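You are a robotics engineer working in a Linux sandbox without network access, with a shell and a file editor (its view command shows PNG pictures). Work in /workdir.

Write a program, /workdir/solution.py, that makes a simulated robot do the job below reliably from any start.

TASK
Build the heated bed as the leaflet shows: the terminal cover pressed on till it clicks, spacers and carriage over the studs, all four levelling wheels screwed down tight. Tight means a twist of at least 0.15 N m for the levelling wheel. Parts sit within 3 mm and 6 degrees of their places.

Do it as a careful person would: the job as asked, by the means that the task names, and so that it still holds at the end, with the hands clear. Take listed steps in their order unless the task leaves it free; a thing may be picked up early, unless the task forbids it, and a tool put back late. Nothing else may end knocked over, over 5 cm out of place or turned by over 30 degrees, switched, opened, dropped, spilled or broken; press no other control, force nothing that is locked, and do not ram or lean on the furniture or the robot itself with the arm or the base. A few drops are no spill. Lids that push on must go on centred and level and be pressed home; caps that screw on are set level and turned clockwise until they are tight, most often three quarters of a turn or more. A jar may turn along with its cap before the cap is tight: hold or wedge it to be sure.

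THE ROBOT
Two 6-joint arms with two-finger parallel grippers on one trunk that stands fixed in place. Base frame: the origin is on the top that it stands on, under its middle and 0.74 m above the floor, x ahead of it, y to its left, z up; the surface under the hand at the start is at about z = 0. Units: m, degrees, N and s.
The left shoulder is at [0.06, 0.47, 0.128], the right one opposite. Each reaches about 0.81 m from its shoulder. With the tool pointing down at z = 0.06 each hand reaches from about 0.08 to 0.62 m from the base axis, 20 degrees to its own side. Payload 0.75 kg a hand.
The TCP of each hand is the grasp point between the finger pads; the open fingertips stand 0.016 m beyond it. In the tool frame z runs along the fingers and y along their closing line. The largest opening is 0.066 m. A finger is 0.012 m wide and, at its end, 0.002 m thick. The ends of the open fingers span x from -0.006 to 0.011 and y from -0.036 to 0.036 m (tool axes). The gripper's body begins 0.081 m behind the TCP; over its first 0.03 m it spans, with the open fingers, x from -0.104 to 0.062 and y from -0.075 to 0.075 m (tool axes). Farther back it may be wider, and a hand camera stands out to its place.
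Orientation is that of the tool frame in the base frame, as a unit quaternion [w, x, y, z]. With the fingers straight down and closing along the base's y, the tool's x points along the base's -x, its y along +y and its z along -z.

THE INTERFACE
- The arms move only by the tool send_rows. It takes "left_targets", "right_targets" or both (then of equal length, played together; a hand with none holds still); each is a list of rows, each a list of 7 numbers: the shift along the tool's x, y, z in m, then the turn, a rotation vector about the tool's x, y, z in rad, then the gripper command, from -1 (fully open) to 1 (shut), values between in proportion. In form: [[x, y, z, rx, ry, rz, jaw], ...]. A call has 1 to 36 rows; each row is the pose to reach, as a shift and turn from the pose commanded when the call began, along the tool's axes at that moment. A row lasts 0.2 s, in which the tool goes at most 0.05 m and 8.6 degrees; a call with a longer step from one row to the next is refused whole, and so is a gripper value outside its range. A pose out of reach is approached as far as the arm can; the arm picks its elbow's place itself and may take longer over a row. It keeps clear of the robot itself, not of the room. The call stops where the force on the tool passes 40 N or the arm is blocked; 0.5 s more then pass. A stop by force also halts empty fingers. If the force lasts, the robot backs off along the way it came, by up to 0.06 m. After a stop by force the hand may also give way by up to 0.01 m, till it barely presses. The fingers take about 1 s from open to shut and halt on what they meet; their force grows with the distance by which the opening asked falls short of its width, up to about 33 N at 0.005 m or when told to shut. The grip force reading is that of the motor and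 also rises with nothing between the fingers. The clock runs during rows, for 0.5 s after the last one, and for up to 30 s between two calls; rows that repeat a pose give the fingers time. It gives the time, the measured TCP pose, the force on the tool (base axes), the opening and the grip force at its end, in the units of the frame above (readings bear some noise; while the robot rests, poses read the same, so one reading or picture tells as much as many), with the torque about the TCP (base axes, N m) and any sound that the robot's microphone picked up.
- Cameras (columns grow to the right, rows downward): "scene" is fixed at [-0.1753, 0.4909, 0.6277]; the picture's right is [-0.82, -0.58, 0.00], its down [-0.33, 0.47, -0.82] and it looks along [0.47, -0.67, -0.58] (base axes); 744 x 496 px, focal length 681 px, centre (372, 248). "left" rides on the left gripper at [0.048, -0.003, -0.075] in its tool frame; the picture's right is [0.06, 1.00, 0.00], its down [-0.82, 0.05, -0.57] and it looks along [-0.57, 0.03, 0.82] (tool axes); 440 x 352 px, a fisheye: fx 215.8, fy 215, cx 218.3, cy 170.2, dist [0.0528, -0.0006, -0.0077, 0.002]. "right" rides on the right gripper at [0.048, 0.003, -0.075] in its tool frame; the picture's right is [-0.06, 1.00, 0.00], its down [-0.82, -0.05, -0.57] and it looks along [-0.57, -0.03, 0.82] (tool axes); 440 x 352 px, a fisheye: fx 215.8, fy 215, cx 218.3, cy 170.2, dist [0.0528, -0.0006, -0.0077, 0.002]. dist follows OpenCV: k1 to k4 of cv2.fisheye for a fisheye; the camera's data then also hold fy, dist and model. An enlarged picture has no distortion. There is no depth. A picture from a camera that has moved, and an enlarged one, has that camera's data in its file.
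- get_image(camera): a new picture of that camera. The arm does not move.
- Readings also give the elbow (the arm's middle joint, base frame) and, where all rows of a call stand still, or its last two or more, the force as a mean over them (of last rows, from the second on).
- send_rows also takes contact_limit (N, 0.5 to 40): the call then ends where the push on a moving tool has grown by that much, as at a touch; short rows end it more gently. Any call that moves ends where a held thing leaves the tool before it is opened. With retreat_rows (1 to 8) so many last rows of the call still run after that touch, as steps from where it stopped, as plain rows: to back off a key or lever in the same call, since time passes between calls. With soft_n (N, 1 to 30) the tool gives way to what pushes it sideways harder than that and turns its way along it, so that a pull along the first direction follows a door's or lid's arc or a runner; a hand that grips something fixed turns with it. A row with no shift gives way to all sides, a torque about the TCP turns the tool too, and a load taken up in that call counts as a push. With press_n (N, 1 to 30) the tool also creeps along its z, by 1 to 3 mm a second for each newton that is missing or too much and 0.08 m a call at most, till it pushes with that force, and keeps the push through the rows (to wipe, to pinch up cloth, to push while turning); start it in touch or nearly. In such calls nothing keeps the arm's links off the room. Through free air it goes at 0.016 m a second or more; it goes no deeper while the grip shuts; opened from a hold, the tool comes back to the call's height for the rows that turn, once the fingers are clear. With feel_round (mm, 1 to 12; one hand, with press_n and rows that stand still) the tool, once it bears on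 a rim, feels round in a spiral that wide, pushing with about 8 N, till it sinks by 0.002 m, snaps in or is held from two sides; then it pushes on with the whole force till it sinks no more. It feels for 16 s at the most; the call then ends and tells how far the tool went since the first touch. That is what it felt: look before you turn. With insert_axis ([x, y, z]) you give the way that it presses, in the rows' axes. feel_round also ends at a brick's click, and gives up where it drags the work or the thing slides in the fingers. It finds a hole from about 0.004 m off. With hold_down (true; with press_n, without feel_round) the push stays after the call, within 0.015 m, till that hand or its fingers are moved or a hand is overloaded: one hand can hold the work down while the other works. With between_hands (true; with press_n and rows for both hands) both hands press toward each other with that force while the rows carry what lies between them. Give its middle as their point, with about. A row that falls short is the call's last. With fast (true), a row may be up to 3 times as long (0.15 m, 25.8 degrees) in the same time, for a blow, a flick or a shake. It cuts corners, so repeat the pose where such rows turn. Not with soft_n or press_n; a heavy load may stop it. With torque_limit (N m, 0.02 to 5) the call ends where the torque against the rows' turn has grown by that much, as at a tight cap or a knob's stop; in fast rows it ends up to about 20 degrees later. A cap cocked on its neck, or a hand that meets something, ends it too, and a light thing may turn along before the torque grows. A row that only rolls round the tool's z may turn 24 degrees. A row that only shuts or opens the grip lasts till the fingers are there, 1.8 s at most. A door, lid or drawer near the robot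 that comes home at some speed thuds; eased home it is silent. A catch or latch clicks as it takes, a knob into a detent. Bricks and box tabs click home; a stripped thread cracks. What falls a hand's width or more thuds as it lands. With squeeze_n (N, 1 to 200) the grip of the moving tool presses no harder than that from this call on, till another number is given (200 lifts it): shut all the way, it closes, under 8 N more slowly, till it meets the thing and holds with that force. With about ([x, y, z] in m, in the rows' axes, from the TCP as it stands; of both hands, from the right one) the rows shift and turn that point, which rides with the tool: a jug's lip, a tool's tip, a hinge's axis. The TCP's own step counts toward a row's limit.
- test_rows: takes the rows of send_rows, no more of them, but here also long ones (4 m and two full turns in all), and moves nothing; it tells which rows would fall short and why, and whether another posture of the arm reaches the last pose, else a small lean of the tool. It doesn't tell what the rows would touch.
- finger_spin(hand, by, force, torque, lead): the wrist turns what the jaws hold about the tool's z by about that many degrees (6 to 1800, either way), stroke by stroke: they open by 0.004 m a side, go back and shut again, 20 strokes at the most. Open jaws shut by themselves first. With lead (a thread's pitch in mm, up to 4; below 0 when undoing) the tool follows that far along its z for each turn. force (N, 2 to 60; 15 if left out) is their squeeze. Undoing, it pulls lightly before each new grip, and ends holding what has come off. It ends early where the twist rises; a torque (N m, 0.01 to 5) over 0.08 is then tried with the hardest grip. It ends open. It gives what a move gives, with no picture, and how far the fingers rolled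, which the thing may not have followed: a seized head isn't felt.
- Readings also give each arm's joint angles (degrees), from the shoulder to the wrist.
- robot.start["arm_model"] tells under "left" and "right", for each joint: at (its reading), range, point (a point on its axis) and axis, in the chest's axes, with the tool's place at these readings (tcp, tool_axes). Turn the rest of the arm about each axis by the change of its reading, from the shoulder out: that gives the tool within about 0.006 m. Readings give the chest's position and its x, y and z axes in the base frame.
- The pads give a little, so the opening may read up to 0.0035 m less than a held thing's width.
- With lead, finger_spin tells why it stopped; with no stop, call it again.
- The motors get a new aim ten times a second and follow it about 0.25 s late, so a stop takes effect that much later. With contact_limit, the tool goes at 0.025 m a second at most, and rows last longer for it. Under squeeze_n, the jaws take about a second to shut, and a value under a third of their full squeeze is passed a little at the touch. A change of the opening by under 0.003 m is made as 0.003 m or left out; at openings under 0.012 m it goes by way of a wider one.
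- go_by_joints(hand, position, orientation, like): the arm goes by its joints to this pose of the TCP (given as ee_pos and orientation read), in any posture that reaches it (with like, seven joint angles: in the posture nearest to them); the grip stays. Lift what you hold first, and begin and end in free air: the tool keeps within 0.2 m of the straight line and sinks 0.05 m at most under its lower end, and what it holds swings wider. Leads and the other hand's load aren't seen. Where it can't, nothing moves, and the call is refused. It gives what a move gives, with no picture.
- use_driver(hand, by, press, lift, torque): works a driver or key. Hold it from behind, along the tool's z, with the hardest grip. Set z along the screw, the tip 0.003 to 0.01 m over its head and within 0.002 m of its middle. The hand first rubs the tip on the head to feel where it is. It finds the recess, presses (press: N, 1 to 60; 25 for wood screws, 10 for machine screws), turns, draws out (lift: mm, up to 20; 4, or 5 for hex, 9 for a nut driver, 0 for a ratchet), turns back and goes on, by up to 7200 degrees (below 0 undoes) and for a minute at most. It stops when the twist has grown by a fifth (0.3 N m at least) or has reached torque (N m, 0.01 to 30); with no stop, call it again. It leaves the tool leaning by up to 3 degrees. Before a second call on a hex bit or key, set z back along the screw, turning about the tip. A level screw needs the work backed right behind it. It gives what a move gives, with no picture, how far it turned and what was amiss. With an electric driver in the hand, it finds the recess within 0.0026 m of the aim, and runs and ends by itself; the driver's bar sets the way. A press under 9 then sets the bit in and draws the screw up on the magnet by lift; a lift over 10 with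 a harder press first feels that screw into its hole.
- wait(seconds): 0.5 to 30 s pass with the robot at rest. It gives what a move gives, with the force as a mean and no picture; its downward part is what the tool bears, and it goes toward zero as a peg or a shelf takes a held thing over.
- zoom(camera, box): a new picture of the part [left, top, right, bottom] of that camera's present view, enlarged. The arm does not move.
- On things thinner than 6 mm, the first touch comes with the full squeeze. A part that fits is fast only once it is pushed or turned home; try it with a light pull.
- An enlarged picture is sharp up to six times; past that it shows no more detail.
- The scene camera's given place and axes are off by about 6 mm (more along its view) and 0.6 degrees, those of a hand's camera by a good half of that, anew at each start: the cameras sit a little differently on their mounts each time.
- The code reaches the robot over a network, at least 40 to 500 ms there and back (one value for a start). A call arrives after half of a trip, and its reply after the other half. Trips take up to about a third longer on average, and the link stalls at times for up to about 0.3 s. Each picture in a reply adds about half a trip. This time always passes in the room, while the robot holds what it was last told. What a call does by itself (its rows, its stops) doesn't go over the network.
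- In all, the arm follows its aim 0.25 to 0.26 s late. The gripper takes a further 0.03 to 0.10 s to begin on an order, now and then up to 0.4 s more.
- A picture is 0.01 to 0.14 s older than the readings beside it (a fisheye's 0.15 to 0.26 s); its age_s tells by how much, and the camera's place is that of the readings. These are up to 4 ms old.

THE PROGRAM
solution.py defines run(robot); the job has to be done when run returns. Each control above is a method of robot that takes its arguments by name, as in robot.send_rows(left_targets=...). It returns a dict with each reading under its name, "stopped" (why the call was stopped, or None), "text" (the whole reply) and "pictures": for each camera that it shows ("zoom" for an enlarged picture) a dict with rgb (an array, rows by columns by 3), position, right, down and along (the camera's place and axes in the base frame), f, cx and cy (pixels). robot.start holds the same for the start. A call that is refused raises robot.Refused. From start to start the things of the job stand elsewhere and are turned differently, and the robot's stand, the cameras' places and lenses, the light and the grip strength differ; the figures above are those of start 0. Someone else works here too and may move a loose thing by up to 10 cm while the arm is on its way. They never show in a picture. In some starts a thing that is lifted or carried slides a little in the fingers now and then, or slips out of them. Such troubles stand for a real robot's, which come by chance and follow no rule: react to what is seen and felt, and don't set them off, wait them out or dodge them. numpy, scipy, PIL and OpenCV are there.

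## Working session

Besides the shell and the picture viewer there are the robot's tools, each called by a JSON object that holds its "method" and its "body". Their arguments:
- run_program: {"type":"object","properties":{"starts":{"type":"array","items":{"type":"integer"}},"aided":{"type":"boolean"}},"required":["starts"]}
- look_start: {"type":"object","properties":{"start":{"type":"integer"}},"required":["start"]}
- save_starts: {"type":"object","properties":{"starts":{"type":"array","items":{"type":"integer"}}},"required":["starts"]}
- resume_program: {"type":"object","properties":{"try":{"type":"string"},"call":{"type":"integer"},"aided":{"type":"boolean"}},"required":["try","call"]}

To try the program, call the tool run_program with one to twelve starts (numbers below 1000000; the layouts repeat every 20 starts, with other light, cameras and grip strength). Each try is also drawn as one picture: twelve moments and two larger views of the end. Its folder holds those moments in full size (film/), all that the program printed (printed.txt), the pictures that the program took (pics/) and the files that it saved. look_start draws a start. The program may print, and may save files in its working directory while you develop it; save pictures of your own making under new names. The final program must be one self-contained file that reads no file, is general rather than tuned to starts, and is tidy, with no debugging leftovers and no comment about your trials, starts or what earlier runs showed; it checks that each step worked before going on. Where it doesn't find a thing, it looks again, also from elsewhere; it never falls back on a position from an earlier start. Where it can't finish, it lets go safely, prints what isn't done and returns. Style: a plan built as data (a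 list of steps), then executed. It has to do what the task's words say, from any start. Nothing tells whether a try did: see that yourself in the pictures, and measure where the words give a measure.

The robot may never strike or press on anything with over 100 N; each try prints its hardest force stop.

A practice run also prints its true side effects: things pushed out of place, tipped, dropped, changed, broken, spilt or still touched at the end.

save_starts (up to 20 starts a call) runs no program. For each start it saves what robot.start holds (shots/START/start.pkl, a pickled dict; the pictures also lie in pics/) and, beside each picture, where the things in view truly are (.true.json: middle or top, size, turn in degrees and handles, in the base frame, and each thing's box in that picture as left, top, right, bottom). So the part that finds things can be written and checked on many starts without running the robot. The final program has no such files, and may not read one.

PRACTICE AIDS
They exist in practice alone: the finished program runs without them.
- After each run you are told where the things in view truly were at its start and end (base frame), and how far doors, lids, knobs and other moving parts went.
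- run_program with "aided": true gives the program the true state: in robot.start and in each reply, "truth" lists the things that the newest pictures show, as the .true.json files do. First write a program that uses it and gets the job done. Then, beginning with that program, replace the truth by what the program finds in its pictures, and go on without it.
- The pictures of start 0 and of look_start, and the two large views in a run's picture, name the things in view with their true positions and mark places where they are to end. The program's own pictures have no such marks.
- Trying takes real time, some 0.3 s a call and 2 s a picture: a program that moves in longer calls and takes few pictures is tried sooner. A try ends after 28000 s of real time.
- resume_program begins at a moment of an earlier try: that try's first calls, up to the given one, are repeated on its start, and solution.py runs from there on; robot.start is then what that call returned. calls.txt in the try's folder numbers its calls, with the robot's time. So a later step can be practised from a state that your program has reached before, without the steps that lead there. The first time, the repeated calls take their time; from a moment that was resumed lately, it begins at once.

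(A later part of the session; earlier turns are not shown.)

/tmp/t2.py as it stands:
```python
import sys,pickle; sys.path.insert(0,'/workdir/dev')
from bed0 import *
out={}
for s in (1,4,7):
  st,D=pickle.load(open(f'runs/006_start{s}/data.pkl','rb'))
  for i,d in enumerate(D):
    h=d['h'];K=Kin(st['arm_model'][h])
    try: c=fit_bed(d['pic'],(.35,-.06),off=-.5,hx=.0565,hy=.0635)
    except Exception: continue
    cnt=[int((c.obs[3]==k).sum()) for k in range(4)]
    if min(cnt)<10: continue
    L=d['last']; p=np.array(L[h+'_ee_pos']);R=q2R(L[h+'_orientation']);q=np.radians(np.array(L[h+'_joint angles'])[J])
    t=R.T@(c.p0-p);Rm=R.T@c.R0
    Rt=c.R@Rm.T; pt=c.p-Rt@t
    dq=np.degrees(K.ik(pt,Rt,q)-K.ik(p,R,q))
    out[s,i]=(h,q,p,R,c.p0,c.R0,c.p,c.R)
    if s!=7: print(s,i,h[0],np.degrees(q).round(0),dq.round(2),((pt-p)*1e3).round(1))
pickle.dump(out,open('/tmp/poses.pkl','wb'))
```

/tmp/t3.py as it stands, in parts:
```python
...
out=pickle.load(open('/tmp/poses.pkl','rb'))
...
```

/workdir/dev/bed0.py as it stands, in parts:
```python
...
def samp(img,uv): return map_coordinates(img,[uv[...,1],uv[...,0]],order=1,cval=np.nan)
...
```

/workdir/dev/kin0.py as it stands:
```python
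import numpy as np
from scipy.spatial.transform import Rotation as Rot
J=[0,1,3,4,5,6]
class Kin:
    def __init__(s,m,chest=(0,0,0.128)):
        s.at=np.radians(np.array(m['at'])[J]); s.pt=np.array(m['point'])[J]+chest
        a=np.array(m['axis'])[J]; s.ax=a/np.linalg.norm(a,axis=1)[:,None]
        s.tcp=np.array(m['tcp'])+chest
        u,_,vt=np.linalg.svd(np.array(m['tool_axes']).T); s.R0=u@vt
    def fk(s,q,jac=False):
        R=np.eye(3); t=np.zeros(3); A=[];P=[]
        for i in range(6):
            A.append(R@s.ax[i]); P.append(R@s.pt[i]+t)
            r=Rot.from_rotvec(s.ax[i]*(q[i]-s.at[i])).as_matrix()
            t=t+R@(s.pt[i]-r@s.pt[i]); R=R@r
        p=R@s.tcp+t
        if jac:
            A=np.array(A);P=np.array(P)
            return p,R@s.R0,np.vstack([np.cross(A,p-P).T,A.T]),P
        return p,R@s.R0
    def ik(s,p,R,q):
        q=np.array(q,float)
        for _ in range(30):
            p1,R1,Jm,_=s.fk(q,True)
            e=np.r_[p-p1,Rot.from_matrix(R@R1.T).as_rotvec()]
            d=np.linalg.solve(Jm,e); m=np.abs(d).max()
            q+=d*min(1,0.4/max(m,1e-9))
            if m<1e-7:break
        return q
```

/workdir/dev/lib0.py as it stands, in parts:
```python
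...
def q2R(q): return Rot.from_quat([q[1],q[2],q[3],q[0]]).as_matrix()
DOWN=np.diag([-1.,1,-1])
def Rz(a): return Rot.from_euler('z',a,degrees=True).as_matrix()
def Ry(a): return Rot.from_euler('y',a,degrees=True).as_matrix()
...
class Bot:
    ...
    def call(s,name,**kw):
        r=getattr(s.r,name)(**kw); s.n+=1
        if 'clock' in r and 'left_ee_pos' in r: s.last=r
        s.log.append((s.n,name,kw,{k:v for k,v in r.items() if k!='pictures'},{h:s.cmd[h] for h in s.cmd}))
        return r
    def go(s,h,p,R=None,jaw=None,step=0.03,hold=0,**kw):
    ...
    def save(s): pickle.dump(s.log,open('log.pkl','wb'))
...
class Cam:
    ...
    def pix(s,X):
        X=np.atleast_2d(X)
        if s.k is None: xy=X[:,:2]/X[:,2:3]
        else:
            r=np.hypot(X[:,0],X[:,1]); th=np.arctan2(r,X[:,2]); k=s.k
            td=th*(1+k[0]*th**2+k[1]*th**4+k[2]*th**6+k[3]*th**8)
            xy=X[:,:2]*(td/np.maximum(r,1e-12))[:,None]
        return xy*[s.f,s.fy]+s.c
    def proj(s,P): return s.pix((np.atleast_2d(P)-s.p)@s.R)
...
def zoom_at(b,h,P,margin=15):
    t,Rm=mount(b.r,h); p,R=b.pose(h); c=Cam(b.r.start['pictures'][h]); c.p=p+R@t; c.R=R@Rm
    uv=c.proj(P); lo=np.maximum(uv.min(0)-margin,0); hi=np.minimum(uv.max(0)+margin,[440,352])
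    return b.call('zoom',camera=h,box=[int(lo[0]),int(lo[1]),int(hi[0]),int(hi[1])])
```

View /tmp/a.png

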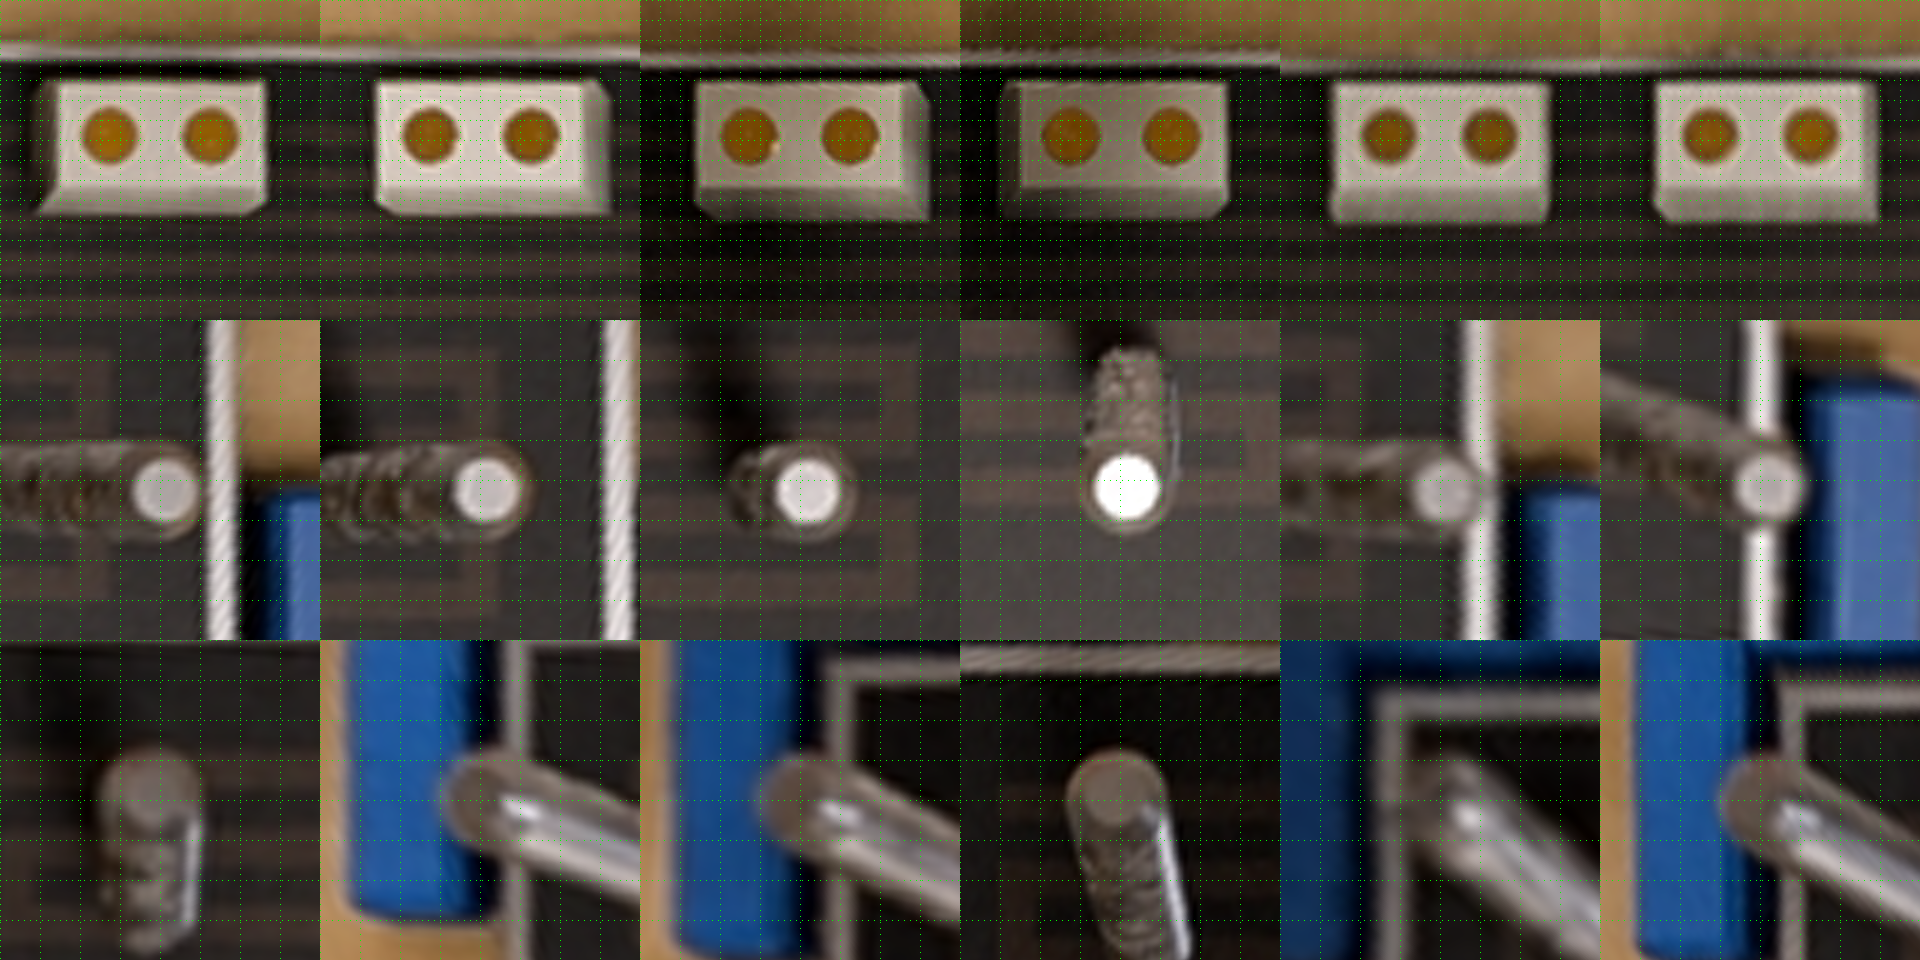

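```bash
cd /workdir; cat > solution.py <<'E'
import sys; sys.path.insert(0,'/workdir/dev')
from lib0 import *
def run(robot):
    b=Bot(robot); D=[]
    T=robot.start['truth']
    def keep(h,tag,r,key='zoom'): D.append(dict(h=h,tag=tag,pic=r['pictures'][key],last={k:v for k,v in b.last.items() if k!='pictures'}))
    try:
      for h,o,sg in (('right','left',1),('left','right',-1)):
        b.go(o,[0.28,sg*0.36,0.25],DOWN)
        b.go(h,[0.13,-sg*0.14,0.12],DOWN)
        for j in (-1,-0.5,0,0.5,1):
            b.go(h,b.cmd[h][0],jaw=j,hold=4); print(h,j,b.last[h+'_finger_gap'],b.last[h+'_gripper_force'])
            keep(h,'finger',b.call('zoom',camera=h,box=[120,90,320,230]))
            if j in(0.5,): keep(h,'fish',b.call('get_image',camera=h),h)
        b.go(h,b.cmd[h][0],jaw=-1,hold=4)
      # left looks at the right hand
      b.go('left',[0.22,0.17,0.12],DOWN); b.go('right',[0.36,-0.13,0.08],DOWN)
      b.go('left',[0.33,0.17,0.15],Rz(-90)@Ry(-45)@DOWN); print(b.last['stopped'],b.last['left_ee_pos'])
      keep('left','hand',b.call('zoom',camera='left',box=[100,0,340,200]))
      b.go('right',[0.36,-0.13,0.08],Rz(90)@DOWN)
      keep('left','hand',b.call('zoom',camera='left',box=[100,0,340,200]))
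      c=Cam(robot.start['pictures']['scene']); uv=c.proj(np.array([.36,-.13,.17]))[0]
      keep('scene','hand',b.call('zoom',camera='scene',box=[int(max(0,uv[0]-150)),int(max(0,uv[1]-100)),int(uv[0]+150),int(uv[1]+100)]))
      b.go('right',[0.28,-0.36,0.25],DOWN); b.go('left',[0.3,0.15,0.15],DOWN)
      car=np.array([t for t in T if t['name']=='bed carriage'][0]['centre'])
      box=lambda c,r:np.array([c+[a*r,bb*r,0] for a in(-1,1) for bb in(-1,1)])
      for yaw,pit,off,z in ((-50,0,[0.02,-0.02,0],.1),(-90,0,[0,-0.02,0],.1),(0,0,[0.02,0,0],.1),(-50,-25,[-.03,.03,0],.07),(-130,-25,[.03,.03,0],.07),(-50,25,[.05,-.05,0],.1)):
          b.go('left',np.r_[car[:2],z]+off,Rz(yaw)@Ry(pit)@DOWN,hold=1); keep('left','car',zoom_at(b,'left',box(car,.05)))
      b.go('left',[0.28,0.36,0.25],DOWN)
      w=np.array(min([t for t in T if t['name']=='levelling wheel'],key=lambda t:t['centre'][0])['centre'])
      b.go('right',w+[0,0,.15],DOWN)
      for pit,off in ((0,[.048,0,.05]),(0,[0,0,.04]),(-25,[-.02,0,.04])):
          b.go('right',w+off,Ry(pit)@DOWN,hold=1); keep('right','wheel',zoom_at(b,'right',box(w,.02),20))
    finally: b.save(); pickle.dump((robot.start,D),open('data.pkl','wb'))
E
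```

```text
(no output)
```

{"method": "run_program", "body": {"starts": [1,4,7], "aided": true}}

```text
start 1: the program ran to its end; ended at 75 s after 57 calls; force stops 0; side effects: none; picture: runs/007_start1/film.png
truly, at the start (base frame, m): silicone spacer middle [0.217, 0.189, 0.009], turned 36.0 degrees; silicone spacer middle [0.305, 0.094, 0.019], turned -6.0 degrees; silicone spacer middle [0.199, 0.029, 0.009], turned -34.0 degrees; silicone spacer middle [0.212, 0.086, 0.009], turned 51.0 degrees; bed carriage middle [0.39, 0.12, 0.019], turned -84.0 degrees; terminal cover middle [0.272, 0.069, 0.017], turned 95.0 degrees; levelling wheel middle [0.353, -0.163, 0.016], turned -70.0 degrees; levelling wheel middle [0.325, -0.271, 0.016], turned -13.0 degrees; levelling wheel middle [0.471, -0.247, 0.016], turned 0.0 degrees; levelling wheel middle [0.435, -0.173, 0.016], turned -119.0 degrees; heated bed middle [0.35, -0.06, 0.027], turned -90.0 degrees; bed kit board middle [0.35, -0.06, 0.008], turned -90.0 degrees; heated bed leaflet middle [0.64, 0.022, 0.133], turned -96.0 degrees; folded teal t-shirt middle [0.322, -0.5, 0.052], turned -90.0 degrees; folded teal t-shirt middle [0.333, -0.501, 0.031], turned -89.0 degrees; teal t-shirt middle [0.365, 0.423, 0.039], its own corners (two of the hem, then the upper outer ends) [[0.361, 0.343, 0.006], [0.342, 0.419, 0.005], [0.464, 0.44, 0.005], [0.292, 0.363, 0.007]], the middle of its top edge [0.418, 0.514, 0.005], 17% lying open
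truly, at the end (base frame, m): silicone spacer middle [0.217, 0.189, 0.009], turned 36.0 degrees; silicone spacer middle [0.305, 0.094, 0.019], turned -6.0 degrees; silicone spacer middle [0.199, 0.029, 0.009], turned -34.0 degrees; silicone spacer middle [0.212, 0.086, 0.009], turned 51.0 degrees; bed carriage middle [0.39, 0.12, 0.019], turned -84.0 degrees; terminal cover middle [0.272, 0.069, 0.017], turned 95.0 degrees; levelling wheel middle [0.353, -0.163, 0.016], turned -70.0 degrees; levelling wheel middle [0.325, -0.271, 0.016], turned -13.0 degrees; levelling wheel middle [0.471, -0.247, 0.016], turned 0.0 degrees; levelling wheel middle [0.435, -0.173, 0.016], turned -119.0 degrees; teal t-shirt middle [0.365, 0.424, 0.039], its own corners (two of the hem, then the upper outer ends) [[0.361, 0.343, 0.006], [0.342, 0.419, 0.005], [0.464, 0.44, 0.005], [0.292, 0.363, 0.007]], the middle of its top edge [0.418, 0.514, 0.005], 17% lying open; washing tub middle [0.375, 0.415, 0.03], turned 0.0 degrees; heated bed middle [0.35, -0.06, 0.027], turned -90.0 degrees; bed kit board middle [0.35, -0.06, 0.008], turned -90.0 degrees; folded teal t-shirt middle [0.322, -0.5, 0.052], turned -90.0 degrees; folded teal t-shirt middle [0.324, -0.498, 0.01], turned -91.0 degrees
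right -1 0.0659 0.2
right -0.5 0.05 0.1
right 0 0.033 0.0
right 0.5 0.016 0.0
right 1 0.0 25.6
left -1 0.0659 0.0
left -0.5 0.05 0.0
left 0 0.033 0.1
left 0.5 0.016 0.0
left 1 0.0 26.2
None [0.3261, 0.1718, 0.1501]

start 4: the program ran to its end; ended at 76 s after 57 calls; force stops 0; side effects: none; picture: runs/007_start4/film.png
truly, at the start (base frame, m): silicone spacer middle [0.246, 0.176, 0.019], turned -25.0 degrees; silicone spacer middle [0.231, 0.111, 0.019], turned 37.0 degrees; silicone spacer middle [0.27, -0.214, 0.019], turned 151.0 degrees; silicone spacer middle [0.285, -0.175, 0.019], turned 158.0 degrees; bed carriage middle [0.361, 0.119, 0.019], turned -99.0 degrees; terminal cover middle [0.253, -0.08, 0.017], turned 12.0 degrees; levelling wheel middle [0.375, -0.184, 0.016], turned 105.0 degrees; levelling wheel middle [0.46, 0.017, 0.016], turned -105.0 degrees; levelling wheel middle [0.459, -0.164, 0.016], turned -157.0 degrees; levelling wheel middle [0.431, -0.279, 0.016], turned -126.0 degrees; heated bed middle [0.35, -0.06, 0.027], turned -90.0 degrees; bed kit board middle [0.35, -0.06, 0.008], turned -90.0 degrees; heated bed leaflet middle [0.644, -0.001, 0.133], turned -84.0 degrees; teal t-shirt middle [0.365, 0.423, 0.039], its own corners (two of the hem, then the upper outer ends) [[0.361, 0.343, 0.006], [0.342, 0.419, 0.005], [0.464, 0.44, 0.005], [0.292, 0.363, 0.007]], the middle of its top edge [0.418, 0.514, 0.005], 17% lying open; washing tub middle [0.375, 0.415, 0.03], turned 0.0 degrees; folded teal t-shirt middle [0.322, -0.5, 0.052], turned -90.0 degrees
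truly, at the end (base frame, m): silicone spacer middle [0.246, 0.176, 0.019], turned -25.0 degrees; silicone spacer middle [0.231, 0.111, 0.019], turned 37.0 degrees; silicone spacer middle [0.27, -0.214, 0.019], turned 151.0 degrees; silicone spacer middle [0.285, -0.175, 0.019], turned 158.0 degrees; bed carriage middle [0.361, 0.119, 0.019], turned -99.0 degrees; terminal cover middle [0.253, -0.08, 0.017], turned 12.0 degrees; levelling wheel middle [0.375, -0.184, 0.016], turned 105.0 degrees; levelling wheel middle [0.46, 0.017, 0.016], turned -105.0 degrees; levelling wheel middle [0.459, -0.164, 0.016], turned -157.0 degrees; levelling wheel middle [0.431, -0.279, 0.016], turned -126.0 degrees; heated bed middle [0.35, -0.06, 0.027], turned -90.0 degrees; bed kit board middle [0.35, -0.06, 0.008], turned -90.0 degrees; teal t-shirt middle [0.365, 0.423, 0.039], its own corners (two of the hem, then the upper outer ends) [[0.361, 0.343, 0.006], [0.342, 0.419, 0.005], [0.464, 0.44, 0.005], [0.292, 0.363, 0.007]], the middle of its top edge [0.418, 0.514, 0.005], 17% lying open; washing tub middle [0.375, 0.415, 0.03], turned 0.0 degrees; folded teal t-shirt middle [0.324, -0.498, 0.01], turned -91.0 degrees; folded teal t-shirt middle [0.322, -0.5, 0.052], turned -90.0 degrees
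right -1 0.066 0.1
right -0.5 0.05 0.0
right 0 0.033 0.0
right 0.5 0.016 0.0
right 1 0.0 25.7
left -1 0.066 0.1
left -0.5 0.05 0.0
left 0 0.033 0.0
left 0.5 0.017 0.1
left 1 0.0 26.2
None [0.3269, 0.1719, 0.1511]

start 7: the program ran to its end; ended at 79 s after 57 calls; force stops 0; side effects: none; picture: runs/007_start7/film.png
truly, at the start (base frame, m): silicone spacer middle [0.232, 0.204, 0.019], turned 5.0 degrees; silicone spacer middle [0.252, 0.015, 0.019], turned 159.0 degrees; silicone spacer middle [0.269, -0.021, 0.019], turned 68.0 degrees; silicone spacer middle [0.194, 0.025, 0.009], turned 97.0 degrees; bed carriage middle [0.376, 0.094, 0.019], turned 60.0 degrees; terminal cover middle [0.261, -0.23, 0.017], turned 124.0 degrees; levelling wheel middle [0.473, -0.184, 0.016], turned 99.0 degrees; levelling wheel middle [0.323, -0.264, 0.016], turned -159.0 degrees; levelling wheel middle [0.463, -0.098, 0.016], turned -115.0 degrees; levelling wheel middle [0.394, -0.239, 0.016], turned -95.0 degrees; heated bed middle [0.35, -0.06, 0.027], turned -90.0 degrees; bed kit board middle [0.35, -0.06, 0.008], turned -90.0 degrees; teal t-shirt middle [0.365, 0.423, 0.039], its own corners (two of the hem, then the upper outer ends) [[0.361, 0.343, 0.006], [0.342, 0.419, 0.005], [0.464, 0.44, 0.005], [0.292, 0.363, 0.007]], the middle of its top edge [0.418, 0.514, 0.005], 17% lying open; washing tub middle [0.375, 0.415, 0.03], turned 0.0 degrees; heated bed leaflet middle [0.632, -0.023, 0.133], turned -96.0 degrees; folded teal t-shirt middle [0.322, -0.5, 0.052], turned -90.0 degrees
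truly, at the end (base frame, m): silicone spacer middle [0.232, 0.204, 0.019], turned 5.0 degrees; silicone spacer middle [0.252, 0.015, 0.019], turned 159.0 degrees; silicone spacer middle [0.269, -0.021, 0.019], turned 68.0 degrees; silicone spacer middle [0.194, 0.025, 0.009], turned 97.0 degrees; bed carriage middle [0.376, 0.094, 0.019], turned 60.0 degrees; terminal cover middle [0.261, -0.23, 0.017], turned 124.0 degrees; levelling wheel middle [0.473, -0.184, 0.016], turned 99.0 degrees; levelling wheel middle [0.323, -0.264, 0.016], turned -159.0 degrees; levelling wheel middle [0.463, -0.098, 0.016], turned -115.0 degrees; levelling wheel middle [0.394, -0.239, 0.016], turned -95.0 degrees; teal t-shirt middle [0.365, 0.424, 0.039], its own corners (two of the hem, then the upper outer ends) [[0.361, 0.343, 0.006], [0.342, 0.419, 0.005], [0.464, 0.44, 0.005], [0.292, 0.363, 0.007]], the middle of its top edge [0.418, 0.514, 0.005], 17% lying open; washing tub middle [0.375, 0.415, 0.03], turned 0.0 degrees; heated bed middle [0.35, -0.06, 0.027], turned -90.0 degrees; bed kit board middle [0.35, -0.06, 0.008], turned -90.0 degrees; folded teal t-shirt middle [0.324, -0.498, 0.01], turned -91.0 degrees; folded teal t-shirt middle [0.322, -0.5, 0.052], turned -90.0 degrees
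right -1 0.066 0.0
right -0.5 0.05 0.0
right 0 0.0328 0.1
right 0.5 0.0168 0.0
right 1 0.0 24.0
left -1 0.066 0.1
left -0.5 0.05 0.1
left 0 0.0328 0.1
left 0.5 0.016 0.0
left 1 0.0 23.9
None [0.3274, 0.1707, 0.1489]
```

```bash
cd /workdir; cat > /tmp/t.py <<'E'
import sys,pickle; sys.path.insert(0,'/workdir/dev')
from lib0 import *
st,D=pickle.load(open(f'runs/007_start4/data.pkl','rb'))
ims=[cv2.resize(d['pic']['rgb'],(400,400),interpolation=cv2.INTER_AREA) for d in D[:6]+D[12:]]
ims=[(255*(i/255.)**.7).astype(np.uint8) for i in ims]
while len(ims)%5: ims.append(ims[0]*0)
cv2.imwrite('/tmp/a.png',np.vstack([np.hstack(ims[i:i+5]) for i in range(0,len(ims),5)])[...,::-1])
E
python3 /tmp/t.py
```

```text
(no output)
```

View /tmp/a.png

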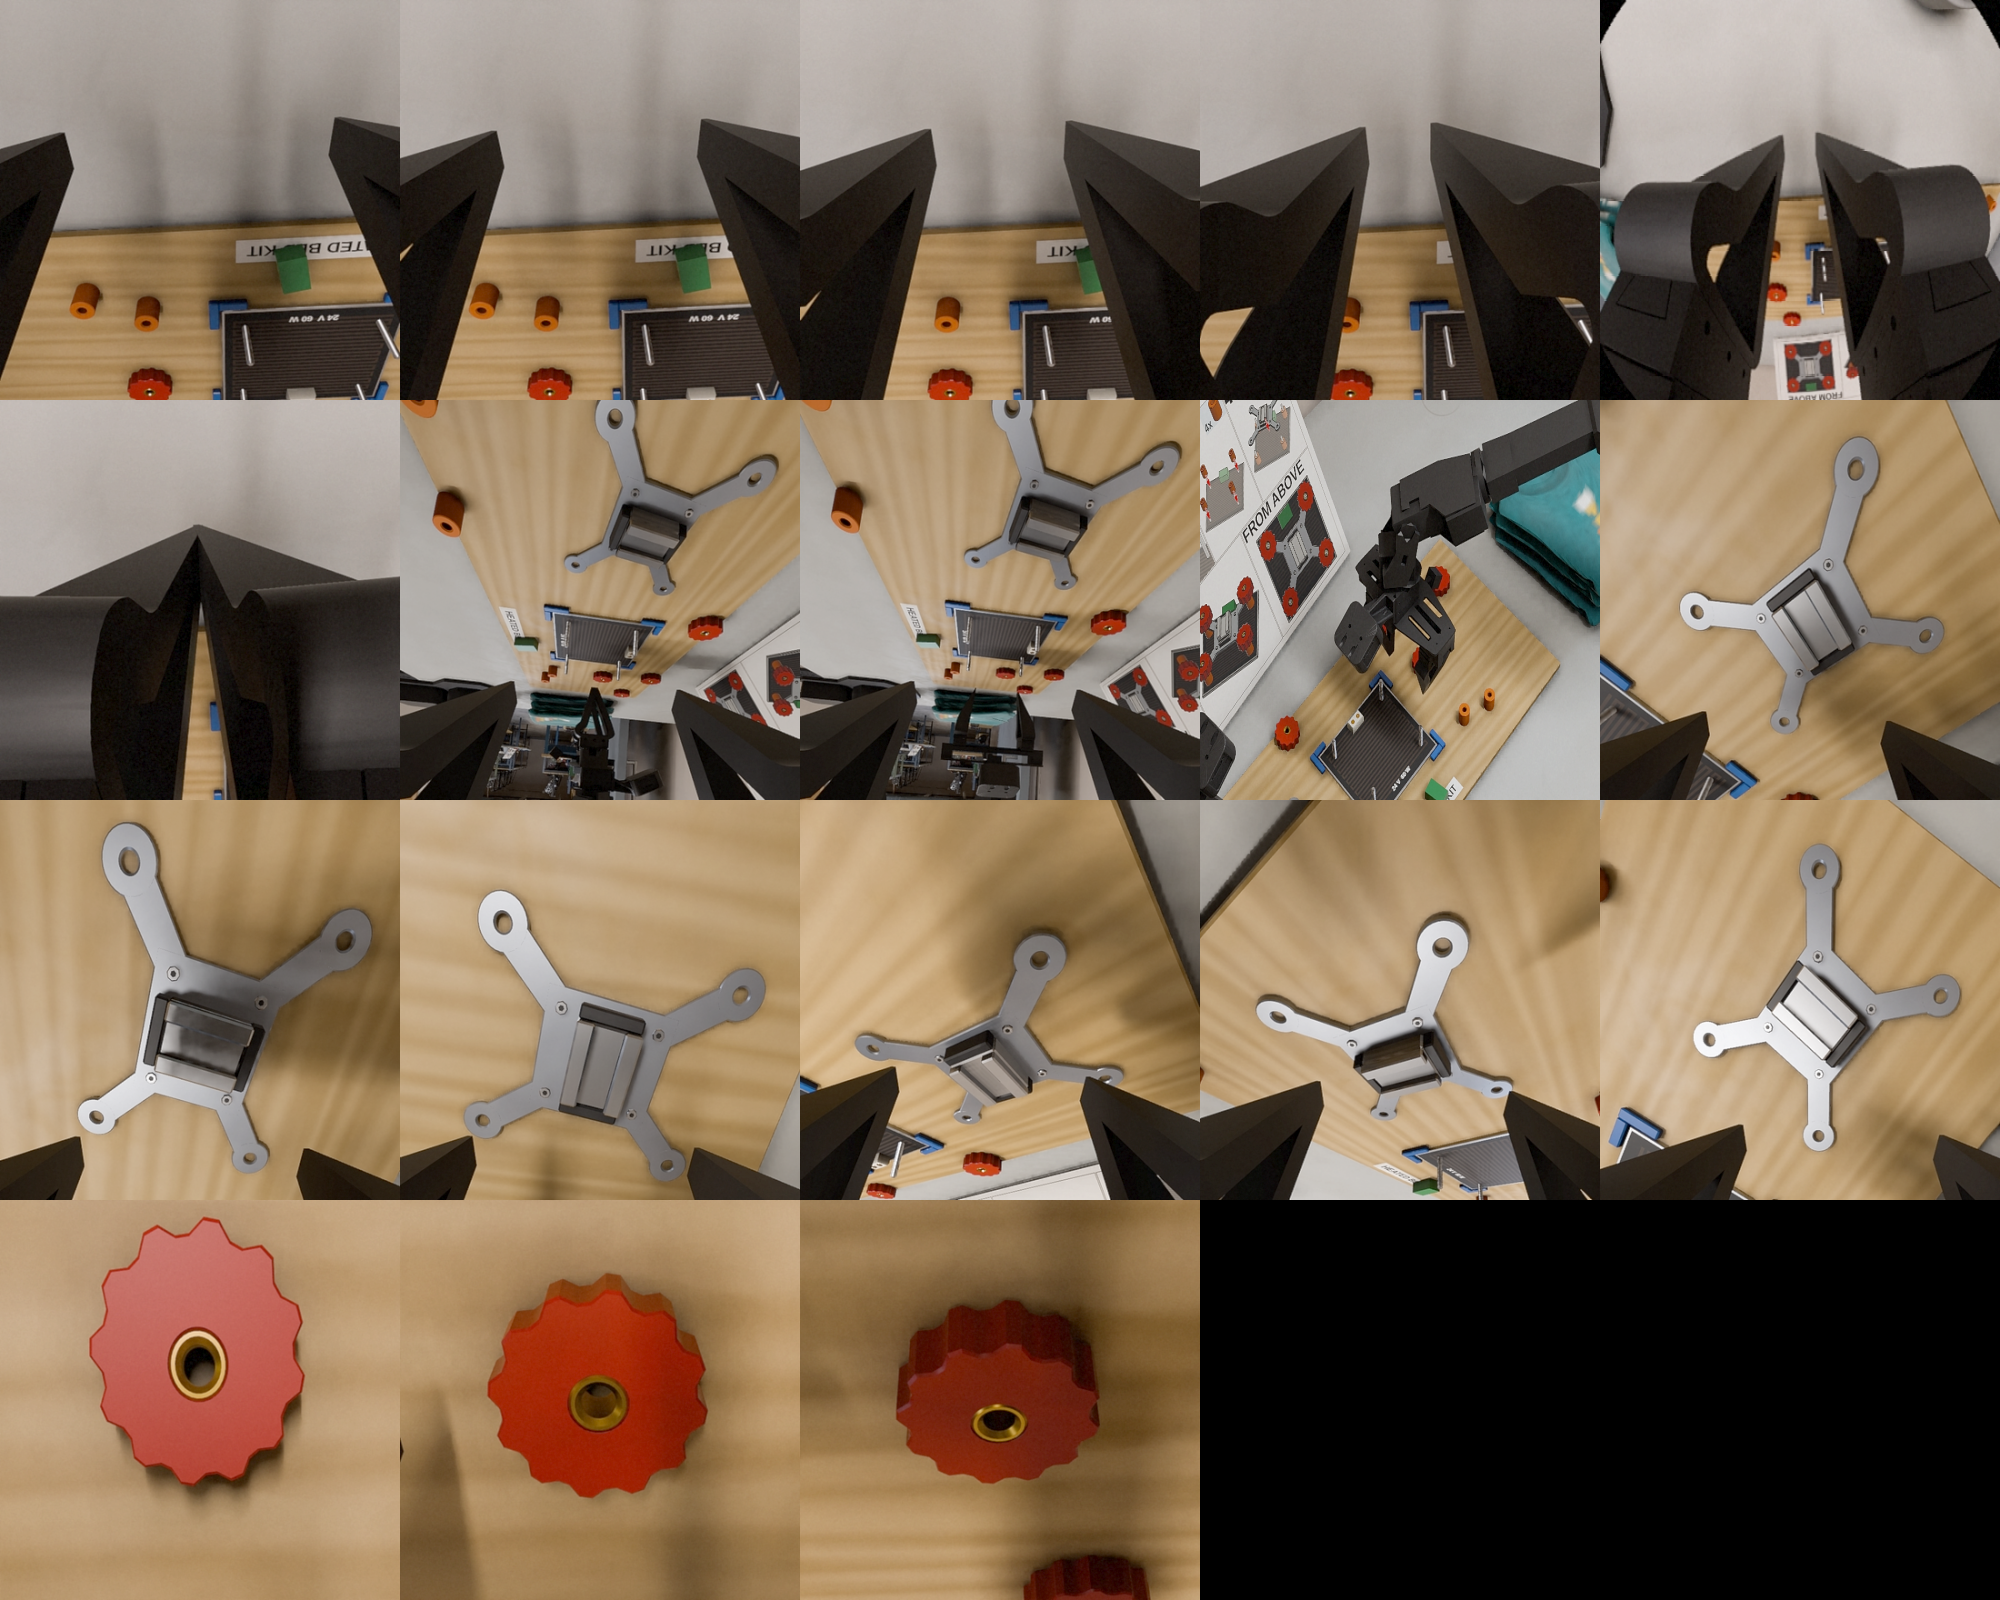

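```bash
cd /workdir; sed -i 's/hx=.0565,hy=.0635/hx=.056,hy=.063/' /tmp/t2.py; python3 /tmp/t2.py >/dev/null; sed -i "s/for model in .*/for model in ('wrist+pos','joints'):/" /tmp/t3.py; python3 /tmp/t3.py; cat > /tmp/t5.py <<'E'
import sys,pickle; sys.path.insert(0,'/workdir/dev')
from bed0 import *
from scipy.optimize import least_squares
def corners(pic):
    g=cv2.GaussianBlur(pic['rgb'].max(2),(0,0),.7); bg=np.median(g[60:110]); th=0.62*bg
    m=cv2.resize(g,None,fx=4,fy=4,interpolation=cv2.INTER_LINEAR)<th
    m[4*232:]=0
    cs,_=cv2.findContours(m.astype(np.uint8),cv2.RETR_EXTERNAL,cv2.CHAIN_APPROX_NONE)
    cs=sorted(cs,key=cv2.contourArea)[-2:]; cs.sort(key=lambda c:c[:,0,0].mean()); out=[]
    for c,sg in zip(cs,(1,-1)):
        p=(c[:,0]+.5)/4-.5
        A=p[np.argmax(sg*p[:,0]*.6-p[:,1])]
        q=p[(p[:,1]>A[1]+15)&(p[:,1]<A[1]+70)]; q=q[sg*q[:,0]>sg*A[0]-25]
        B=q[np.argmax(sg*q[:,0]+.08*q[:,1])]
        out.append((A,B))
    return out
for s in (1,4,7):
  st,D=pickle.load(open(f'runs/007_start{s}/data.pkl','rb'))
  for h in ('right','left'):
    dd=[d for d in D if d['h']==h and d['tag']=='finger'][:4]
    L=dd[0]['last']; c=Cam(dd[0]['pic']); c.c=c.c-.5; p=np.array(L[h+'_ee_pos']);R=q2R(L[h+'_orientation']); t=R.T@(c.p-p);Rm=R.T@c.R
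    C=np.array([corners(d['pic']) for d in dd]); gaps=[.066,.0495,.033,.0165]
    def res(x):
        r=[]
        for g,cc in zip(gaps,C):
            for k,sg in enumerate((-1,1)):
                A=np.array([x[0],x[1]+sg*(g/2+x[3]),x[2]]); 
                r.append(c.pix(Rot.from_rotvec([x[4],0,x[5]]).apply(A-t)@Rm)[0]-cc[k][0])
        return np.ravel(r)
    o=least_squares(res,[.006,0,.016,0,0,0])
    print(s,h,(t*1e3).round(1),(o.x[:4]*1e3).round(2),np.degrees(o.x[4:]).round(2),abs(o.fun).max().round(2), C[0].round(1).tolist())
E
python3 /tmp/t5.py; python3 -c "
import pickle,cv2,numpy as np
st,D=pickle.load(open('runs/007_start4/data.pkl','rb'))
ims=[cv2.resize((255*(D[i]['pic']['rgb'][100:260]/255.)**.5).astype('uint8'),None,fx=3,fy=3,interpolation=cv2.INTER_CUBIC) for i in (0,3,5)]
cv2.imwrite('/tmp/a.png',np.vstack(ims)[...,::-1])"
```

```text
wrist+pos
1 right 20 rms [0.31 0.43 0.62 0.11 0.11 0.08] p [11.3  1.9 -6.9] [ 0.19 -2.88  2.06] mount [ 1.1 -0.4 -7.9] [-0.03 -0.11  0.  ] [-9.2 -2.1]
1 left 15 rms [0.46 0.57 1.17 0.13 0.11 0.04] p [-5.8  5.4  1.1] [-1.53  1.34  2.06] mount [-0.6  1.2  3.5] [-0.05 -0.13 -0.02] [ 0.6 -5.4]
4 right 20 rms [0.44 0.25 0.89 0.1  0.05 0.06] p [ 1.7  2.  -4. ] [ 0.59 -0.85 -0.68] mount [-5.5 -0.8 -3.1] [0.2  0.16 0.01] [-0.8  0.2]
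4 left 17 rms [1.17 0.96 1.46 0.15 0.15 0.07] p [ 5.1 -5.8  1. ] [ 2.77 -0.5   2.38] mount [ 8.8 -0.9 -5.6] [-0.1   0.11 -0.  ] [1.4 7.9]
7 right 20 rms [0.63 0.48 0.7  0.18 0.08 0.14] p [-0.1  4.6 -3.8] [ 3.43 -1.66  2.95] mount [  5.2  -1.5 -10.3] [ 0.01 -0.37  0.01] [0.5 0.3]
7 left 16 rms [0.9  0.46 1.08 0.13 0.06 0.05] p [ 4.6 -2.6 -1.9] [ 1.9  -0.49  3.26] mount [ 2.2 -0.6 -3.3] [0.19 0.26 0.01] [-1.9  4.4]
joints
1 right 20 rms [0.28 0.34 0.67 0.1  0.11 0.08] p [-0.6  4.1 -2.8] [ 0.17 -2.96  2.02] mount [ 1.1 -0.4 -2.1] [-0.04 -0.09  0.02] [-10.4  -1. ]
1 left 15 rms [0.42 0.54 0.73 0.11 0.08 0.04] p [ 8.9  4.5 -0.7] [-1.56  1.14  2.56] mount [-0.8  0.9 -0.1] [-0.04 -0.15 -0.02] [ 3.7 -1. ]
4 right 20 rms [0.31 0.27 0.51 0.1  0.05 0.06] p [-7.5  7.9 -5.6] [ 0.6  -0.97 -1.11] mount [-5.5 -0.9 -1.4] [0.19 0.15 0.  ] [-5.5 -0. ]
4 left 17 rms [0.57 0.86 0.57 0.1  0.07 0.08] p [-13.4  -1.1   0.7] [ 2.82 -0.49  1.6 ] mount [ 8.6 -0.4 -5.7] [-0.14  0.15 -0.03] [0.  2.8]
7 right 20 rms [0.41 0.47 0.89 0.15 0.13 0.14] p [-17.8  -3.8   3.4] [ 3.42 -1.64  1.91] mount [ 5.1 -1.4 -5.7] [ 0.   -0.36  0.03] [-3.7 -3. ]
7 left 16 rms [0.32 0.56 0.38 0.09 0.09 0.05] p [-9.   5.7 -3.5] [ 1.94 -0.64  2.73] mount [ 2.2 -0.5 -3.1] [ 0.16  0.28 -0.  ] [-1.6  2.5]
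1 right [ 48.    3.1 -75. ] [ 8.64  0.83 15.68 -0.24] [ 0.21 -0.19] 0.91 [[[73.1, 164.9], [83.4, 202.6]], [[359.9, 147.9], [353.1, 187.4]]]
1 left [ 47.9  -2.7 -74.5] [ 23.13  73.83 -13.44   7.33] [42.05 21.13] 29.65 [[[63.1, 143.1], [69.9, 183.4]], [[282.6, 190.9], [244.1, 231.4]]]
4 right [ 49.3   2.7 -74.2] [14.31  0.6  15.68 -0.16] [-0.13 -0.2 ] 0.91 [[[70.4, 145.6], [80.9, 185.6]], [[368.1, 128.4], [360.4, 171.1]]]
4 left [ 47.8  -2.  -73.7] [-1.04  5.98 22.89  0.69] [2.6  0.68] 7.65 [[[79.9, 175.1], [85.4, 210.1]], [[346.6, 188.4], [297.6, 223.1]]]
7 right [ 48.2   2.8 -75. ] [ 4.16  1.26 20.88  0.2 ] [ 0.05 -0.49] 1.03 [[[85.6, 172.4], [94.6, 208.4]], [[357.9, 155.9], [350.9, 191.6]]]
7 left [ 48.6  -2.4 -74. ] [ 7.15  1.27 16.   -0.27] [ 0.18 -0.05] 1.09 [[[74.9, 156.4], [81.1, 195.1]], [[359.1, 171.6], [294.4, 224.9]]]
```

View /tmp/a.png

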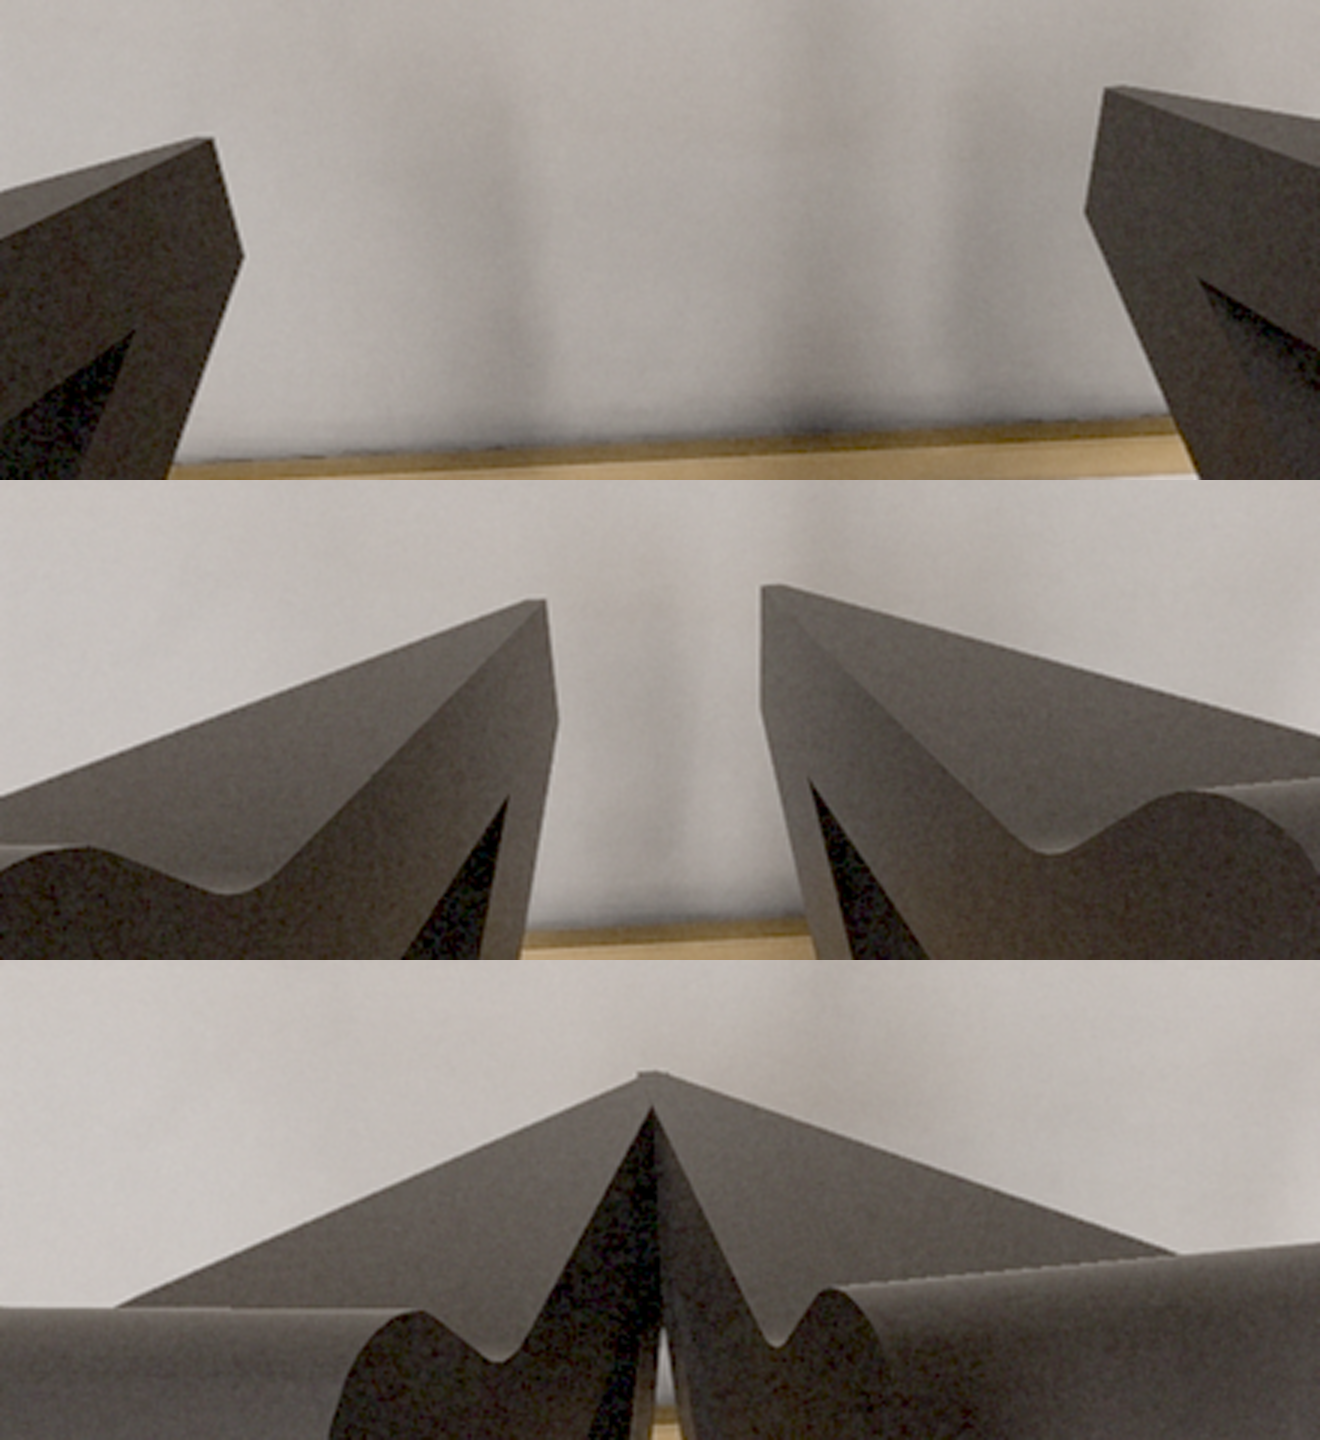

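```bash
cd /workdir; cat > /tmp/t5.py <<'E'
import sys,pickle; sys.path.insert(0,'/workdir/dev')
from bed0 import *
from scipy.optimize import least_squares
MOUNT={(1,'right'):([1.1,-.4,-2.1],[-.04,-.09,.02]),(1,'left'):([-.8,.9,-.1],[-.04,-.15,-.02]),(4,'right'):([-5.5,-.9,-1.4],[.19,.15,0]),(4,'left'):([8.6,-.4,-5.7],[-.14,.15,-.03]),(7,'right'):([5.1,-1.4,-5.7],[0,-.36,.03]),(7,'left'):([2.2,-.5,-3.1],[.16,.28,0])}
gaps=[.066,.0495,.033,.0165]
V=[]
for k,(s,h) in enumerate(MOUNT):
    st,D=pickle.load(open(f'runs/007_start{s}/data.pkl','rb'))
    c0=Cam(st['pictures'][h]); p=np.array(st[h+'_ee_pos']);R=q2R(st[h+'_orientation']); t=R.T@(c0.p-p);Rm=R.T@c0.R
    print(s,h,t*1e3,np.degrees(Rot.from_matrix(Rm).as_rotvec()))
    for g,d in zip(gaps,[d for d in D if d['h']==h and d['tag']=='finger']):
        c=Cam(d['pic']); c.c=c.c-.5; V.append((k,g,c,t,Rm,d['pic']['rgb'].max(2).astype(float)))
# A,B,(outer start, outer end),(inner end)
g0=np.array([9,0,16, -3,0,16, 9,1,16, 16,16,-10, -5,1,-10.])
m0=np.array([np.r_[MOUNT[k][0],MOUNT[k][1]] for k in MOUNT]); m0[:,2]=[0.3,2.5,1.1,-3,-4.9,1]
def segs(g,gap):
    A,B,C,Dd,E=g.reshape(5,3)*1e-3; P=[];T=[]
    for sg in (-1,1):
        for a,b,n in ((A,B,0),(Dd,C,1),(B,E,2)):
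            for f in np.linspace(.15,.85,8):
                P.append((a+(b-a)*f+[0,gap/2,0])*[1,sg,1]); T.append((b-a)*[1,sg,1]*1e-3)
    return np.array(P),np.array(T)
def pr(v,m,P):
    k,gap,c,t,Rm,im=v
    return c.pix((P-t-m[k,:3]*1e-3)@(Rot.from_rotvec(np.radians(m[k,3:])).as_matrix()@Rm))
g=g0.copy(); m=m0.copy()
for rng in (25,15,8,4,3,2):
    obs=[]
    for v in V:
        P,T=segs(g,v[1]); uv=pr(v,m,P); tt=pr(v,m,P+T)-uv; tt/=np.linalg.norm(tt,axis=1)[:,None]; n=np.c_[-tt[:,1],tt[:,0]]; n[:24]*=-1
        t=np.arange(-rng,rng+.1,.25); prof=samp(v[5],uv[:,None]+n[:,None]*t[:,None]); d=np.nan_to_num(gaussian_filter1d(prof,3,axis=1,order=1))
        if v is V[0] and rng==25: print('sign',np.sign(d[np.arange(48),abs(d).argmax(1)]))
        d=abs(d); j=d.argmax(1); obs.append((uv+n*t[j][:,None],(d.max(1)>3)&(j>0)&(j<len(t)-1)))
    def res(x):
        g=x[:15]; m=x[15:].reshape(6,6); r=[]
        for v,(o,ok) in zip(V,obs):
            P,T=segs(g,v[1]); uv=pr(v,m,P); tt=pr(v,m,P+T)-uv; tt/=np.linalg.norm(tt,axis=1)[:,None]
            r.append(((o-uv)*np.c_[-tt[:,1],tt[:,0]]).sum(1)[ok])
        G=g.reshape(5,3)
        return np.r_[np.concatenate(r),((m-m0)/[.5,.5,5,.1,.1,.3]).ravel()*.3,(g-g0)*.002,(max(G[0,2],G[1,2])-16)*3,(G[3,2]+10),(G[4,2]+10),G[2,2]-G[0,2],G[2,0]-G[0,0]]
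    o=least_squares(res,np.r_[g,m.ravel()],loss='cauchy',f_scale=max(.5,rng/6)); g=o.x[:15]; m=o.x[15:].reshape(6,6)
    print(rng,np.median(abs(o.fun)))
print(g.reshape(5,3).round(2)); print(m.round(2)); print((m-m0).round(2))
ims=[]
for v in V[::5]:
    im=cv2.cvtColor(v[5].astype(np.uint8),cv2.COLOR_GRAY2BGR)
    for u in pr(v,m,segs(g,v[1])[0]): cv2.circle(im,tuple(int(round(a)) for a in u),1,(0,255,0),-1)
    ims.append(im)
cv2.imwrite('/tmp/a.png',np.hstack(ims[:4]))
E
python3 /tmp/t5.py
```

```text
1 right [ 48.2817   3.3833 -74.8812] [-26.8485 -28.5771  90.2038]
1 left [ 47.6288  -2.5363 -74.4956] [-28.0796 -26.4028  83.6215]
4 right [ 49.2774   2.8468 -74.4591] [-26.858  -28.6258  90.2211]
4 left [ 47.7231  -2.1349 -74.1736] [-28.118  -26.5886  83.5875]
7 right [ 48.0909   2.7851 -75.0809] [-26.9277 -28.5175  90.1325]
7 left [ 48.0203  -2.3392 -74.1856] [-28.1676 -26.4841  83.455 ]
sign [1. 1. 1. 1. 1. 1. 1. 1. 0. 0. 0. 1. 1. 1. 1. 1. 1. 1. 1. 1. 1. 1. 1. 1. 1. 1. 1. 1. 1. 1. 1. 1. 0. 0. 0. 1. 1. 1. 1. 1. 1. 1. 1. 1. 1. 1. 1. 1.]
25 0.3877852244472285
15 0.42702269741818066
8 0.4270068611861902
4 0.30385855592601363
3 0.26256070218879707
2 0.26347708853106966
[[  8.89  -0.13  16.  ]
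 [ -0.95  -0.19  15.94]
 [  8.89   1.58  16.  ]
 [ 14.36  12.51 -10.  ]
 [-10.16   2.37 -10.  ]]
[[ 0.86 -0.94 -0.39 -0.07 -0.15  0.01]
 [-0.8   0.41  1.47 -0.02 -0.13 -0.19]
 [-5.43 -0.9  -0.06  0.14  0.07 -0.09]
 [ 8.95 -0.93 -4.33 -0.18  0.18  0.09]
 [ 5.05 -1.32 -3.67 -0.01 -0.37  0.22]
 [ 2.1  -0.84 -1.17  0.15  0.38  0.23]]
[[-0.24 -0.54 -0.69 -0.03 -0.06 -0.01]
 [-0.   -0.49 -1.03  0.02  0.02 -0.17]
 [ 0.07  0.   -1.16 -0.05 -0.08 -0.09]
 [ 0.35 -0.53 -1.33 -0.04  0.03  0.12]
 [-0.05  0.08  1.23 -0.01 -0.01  0.19]
 [-0.1  -0.34 -2.17 -0.01  0.1   0.23]]
```

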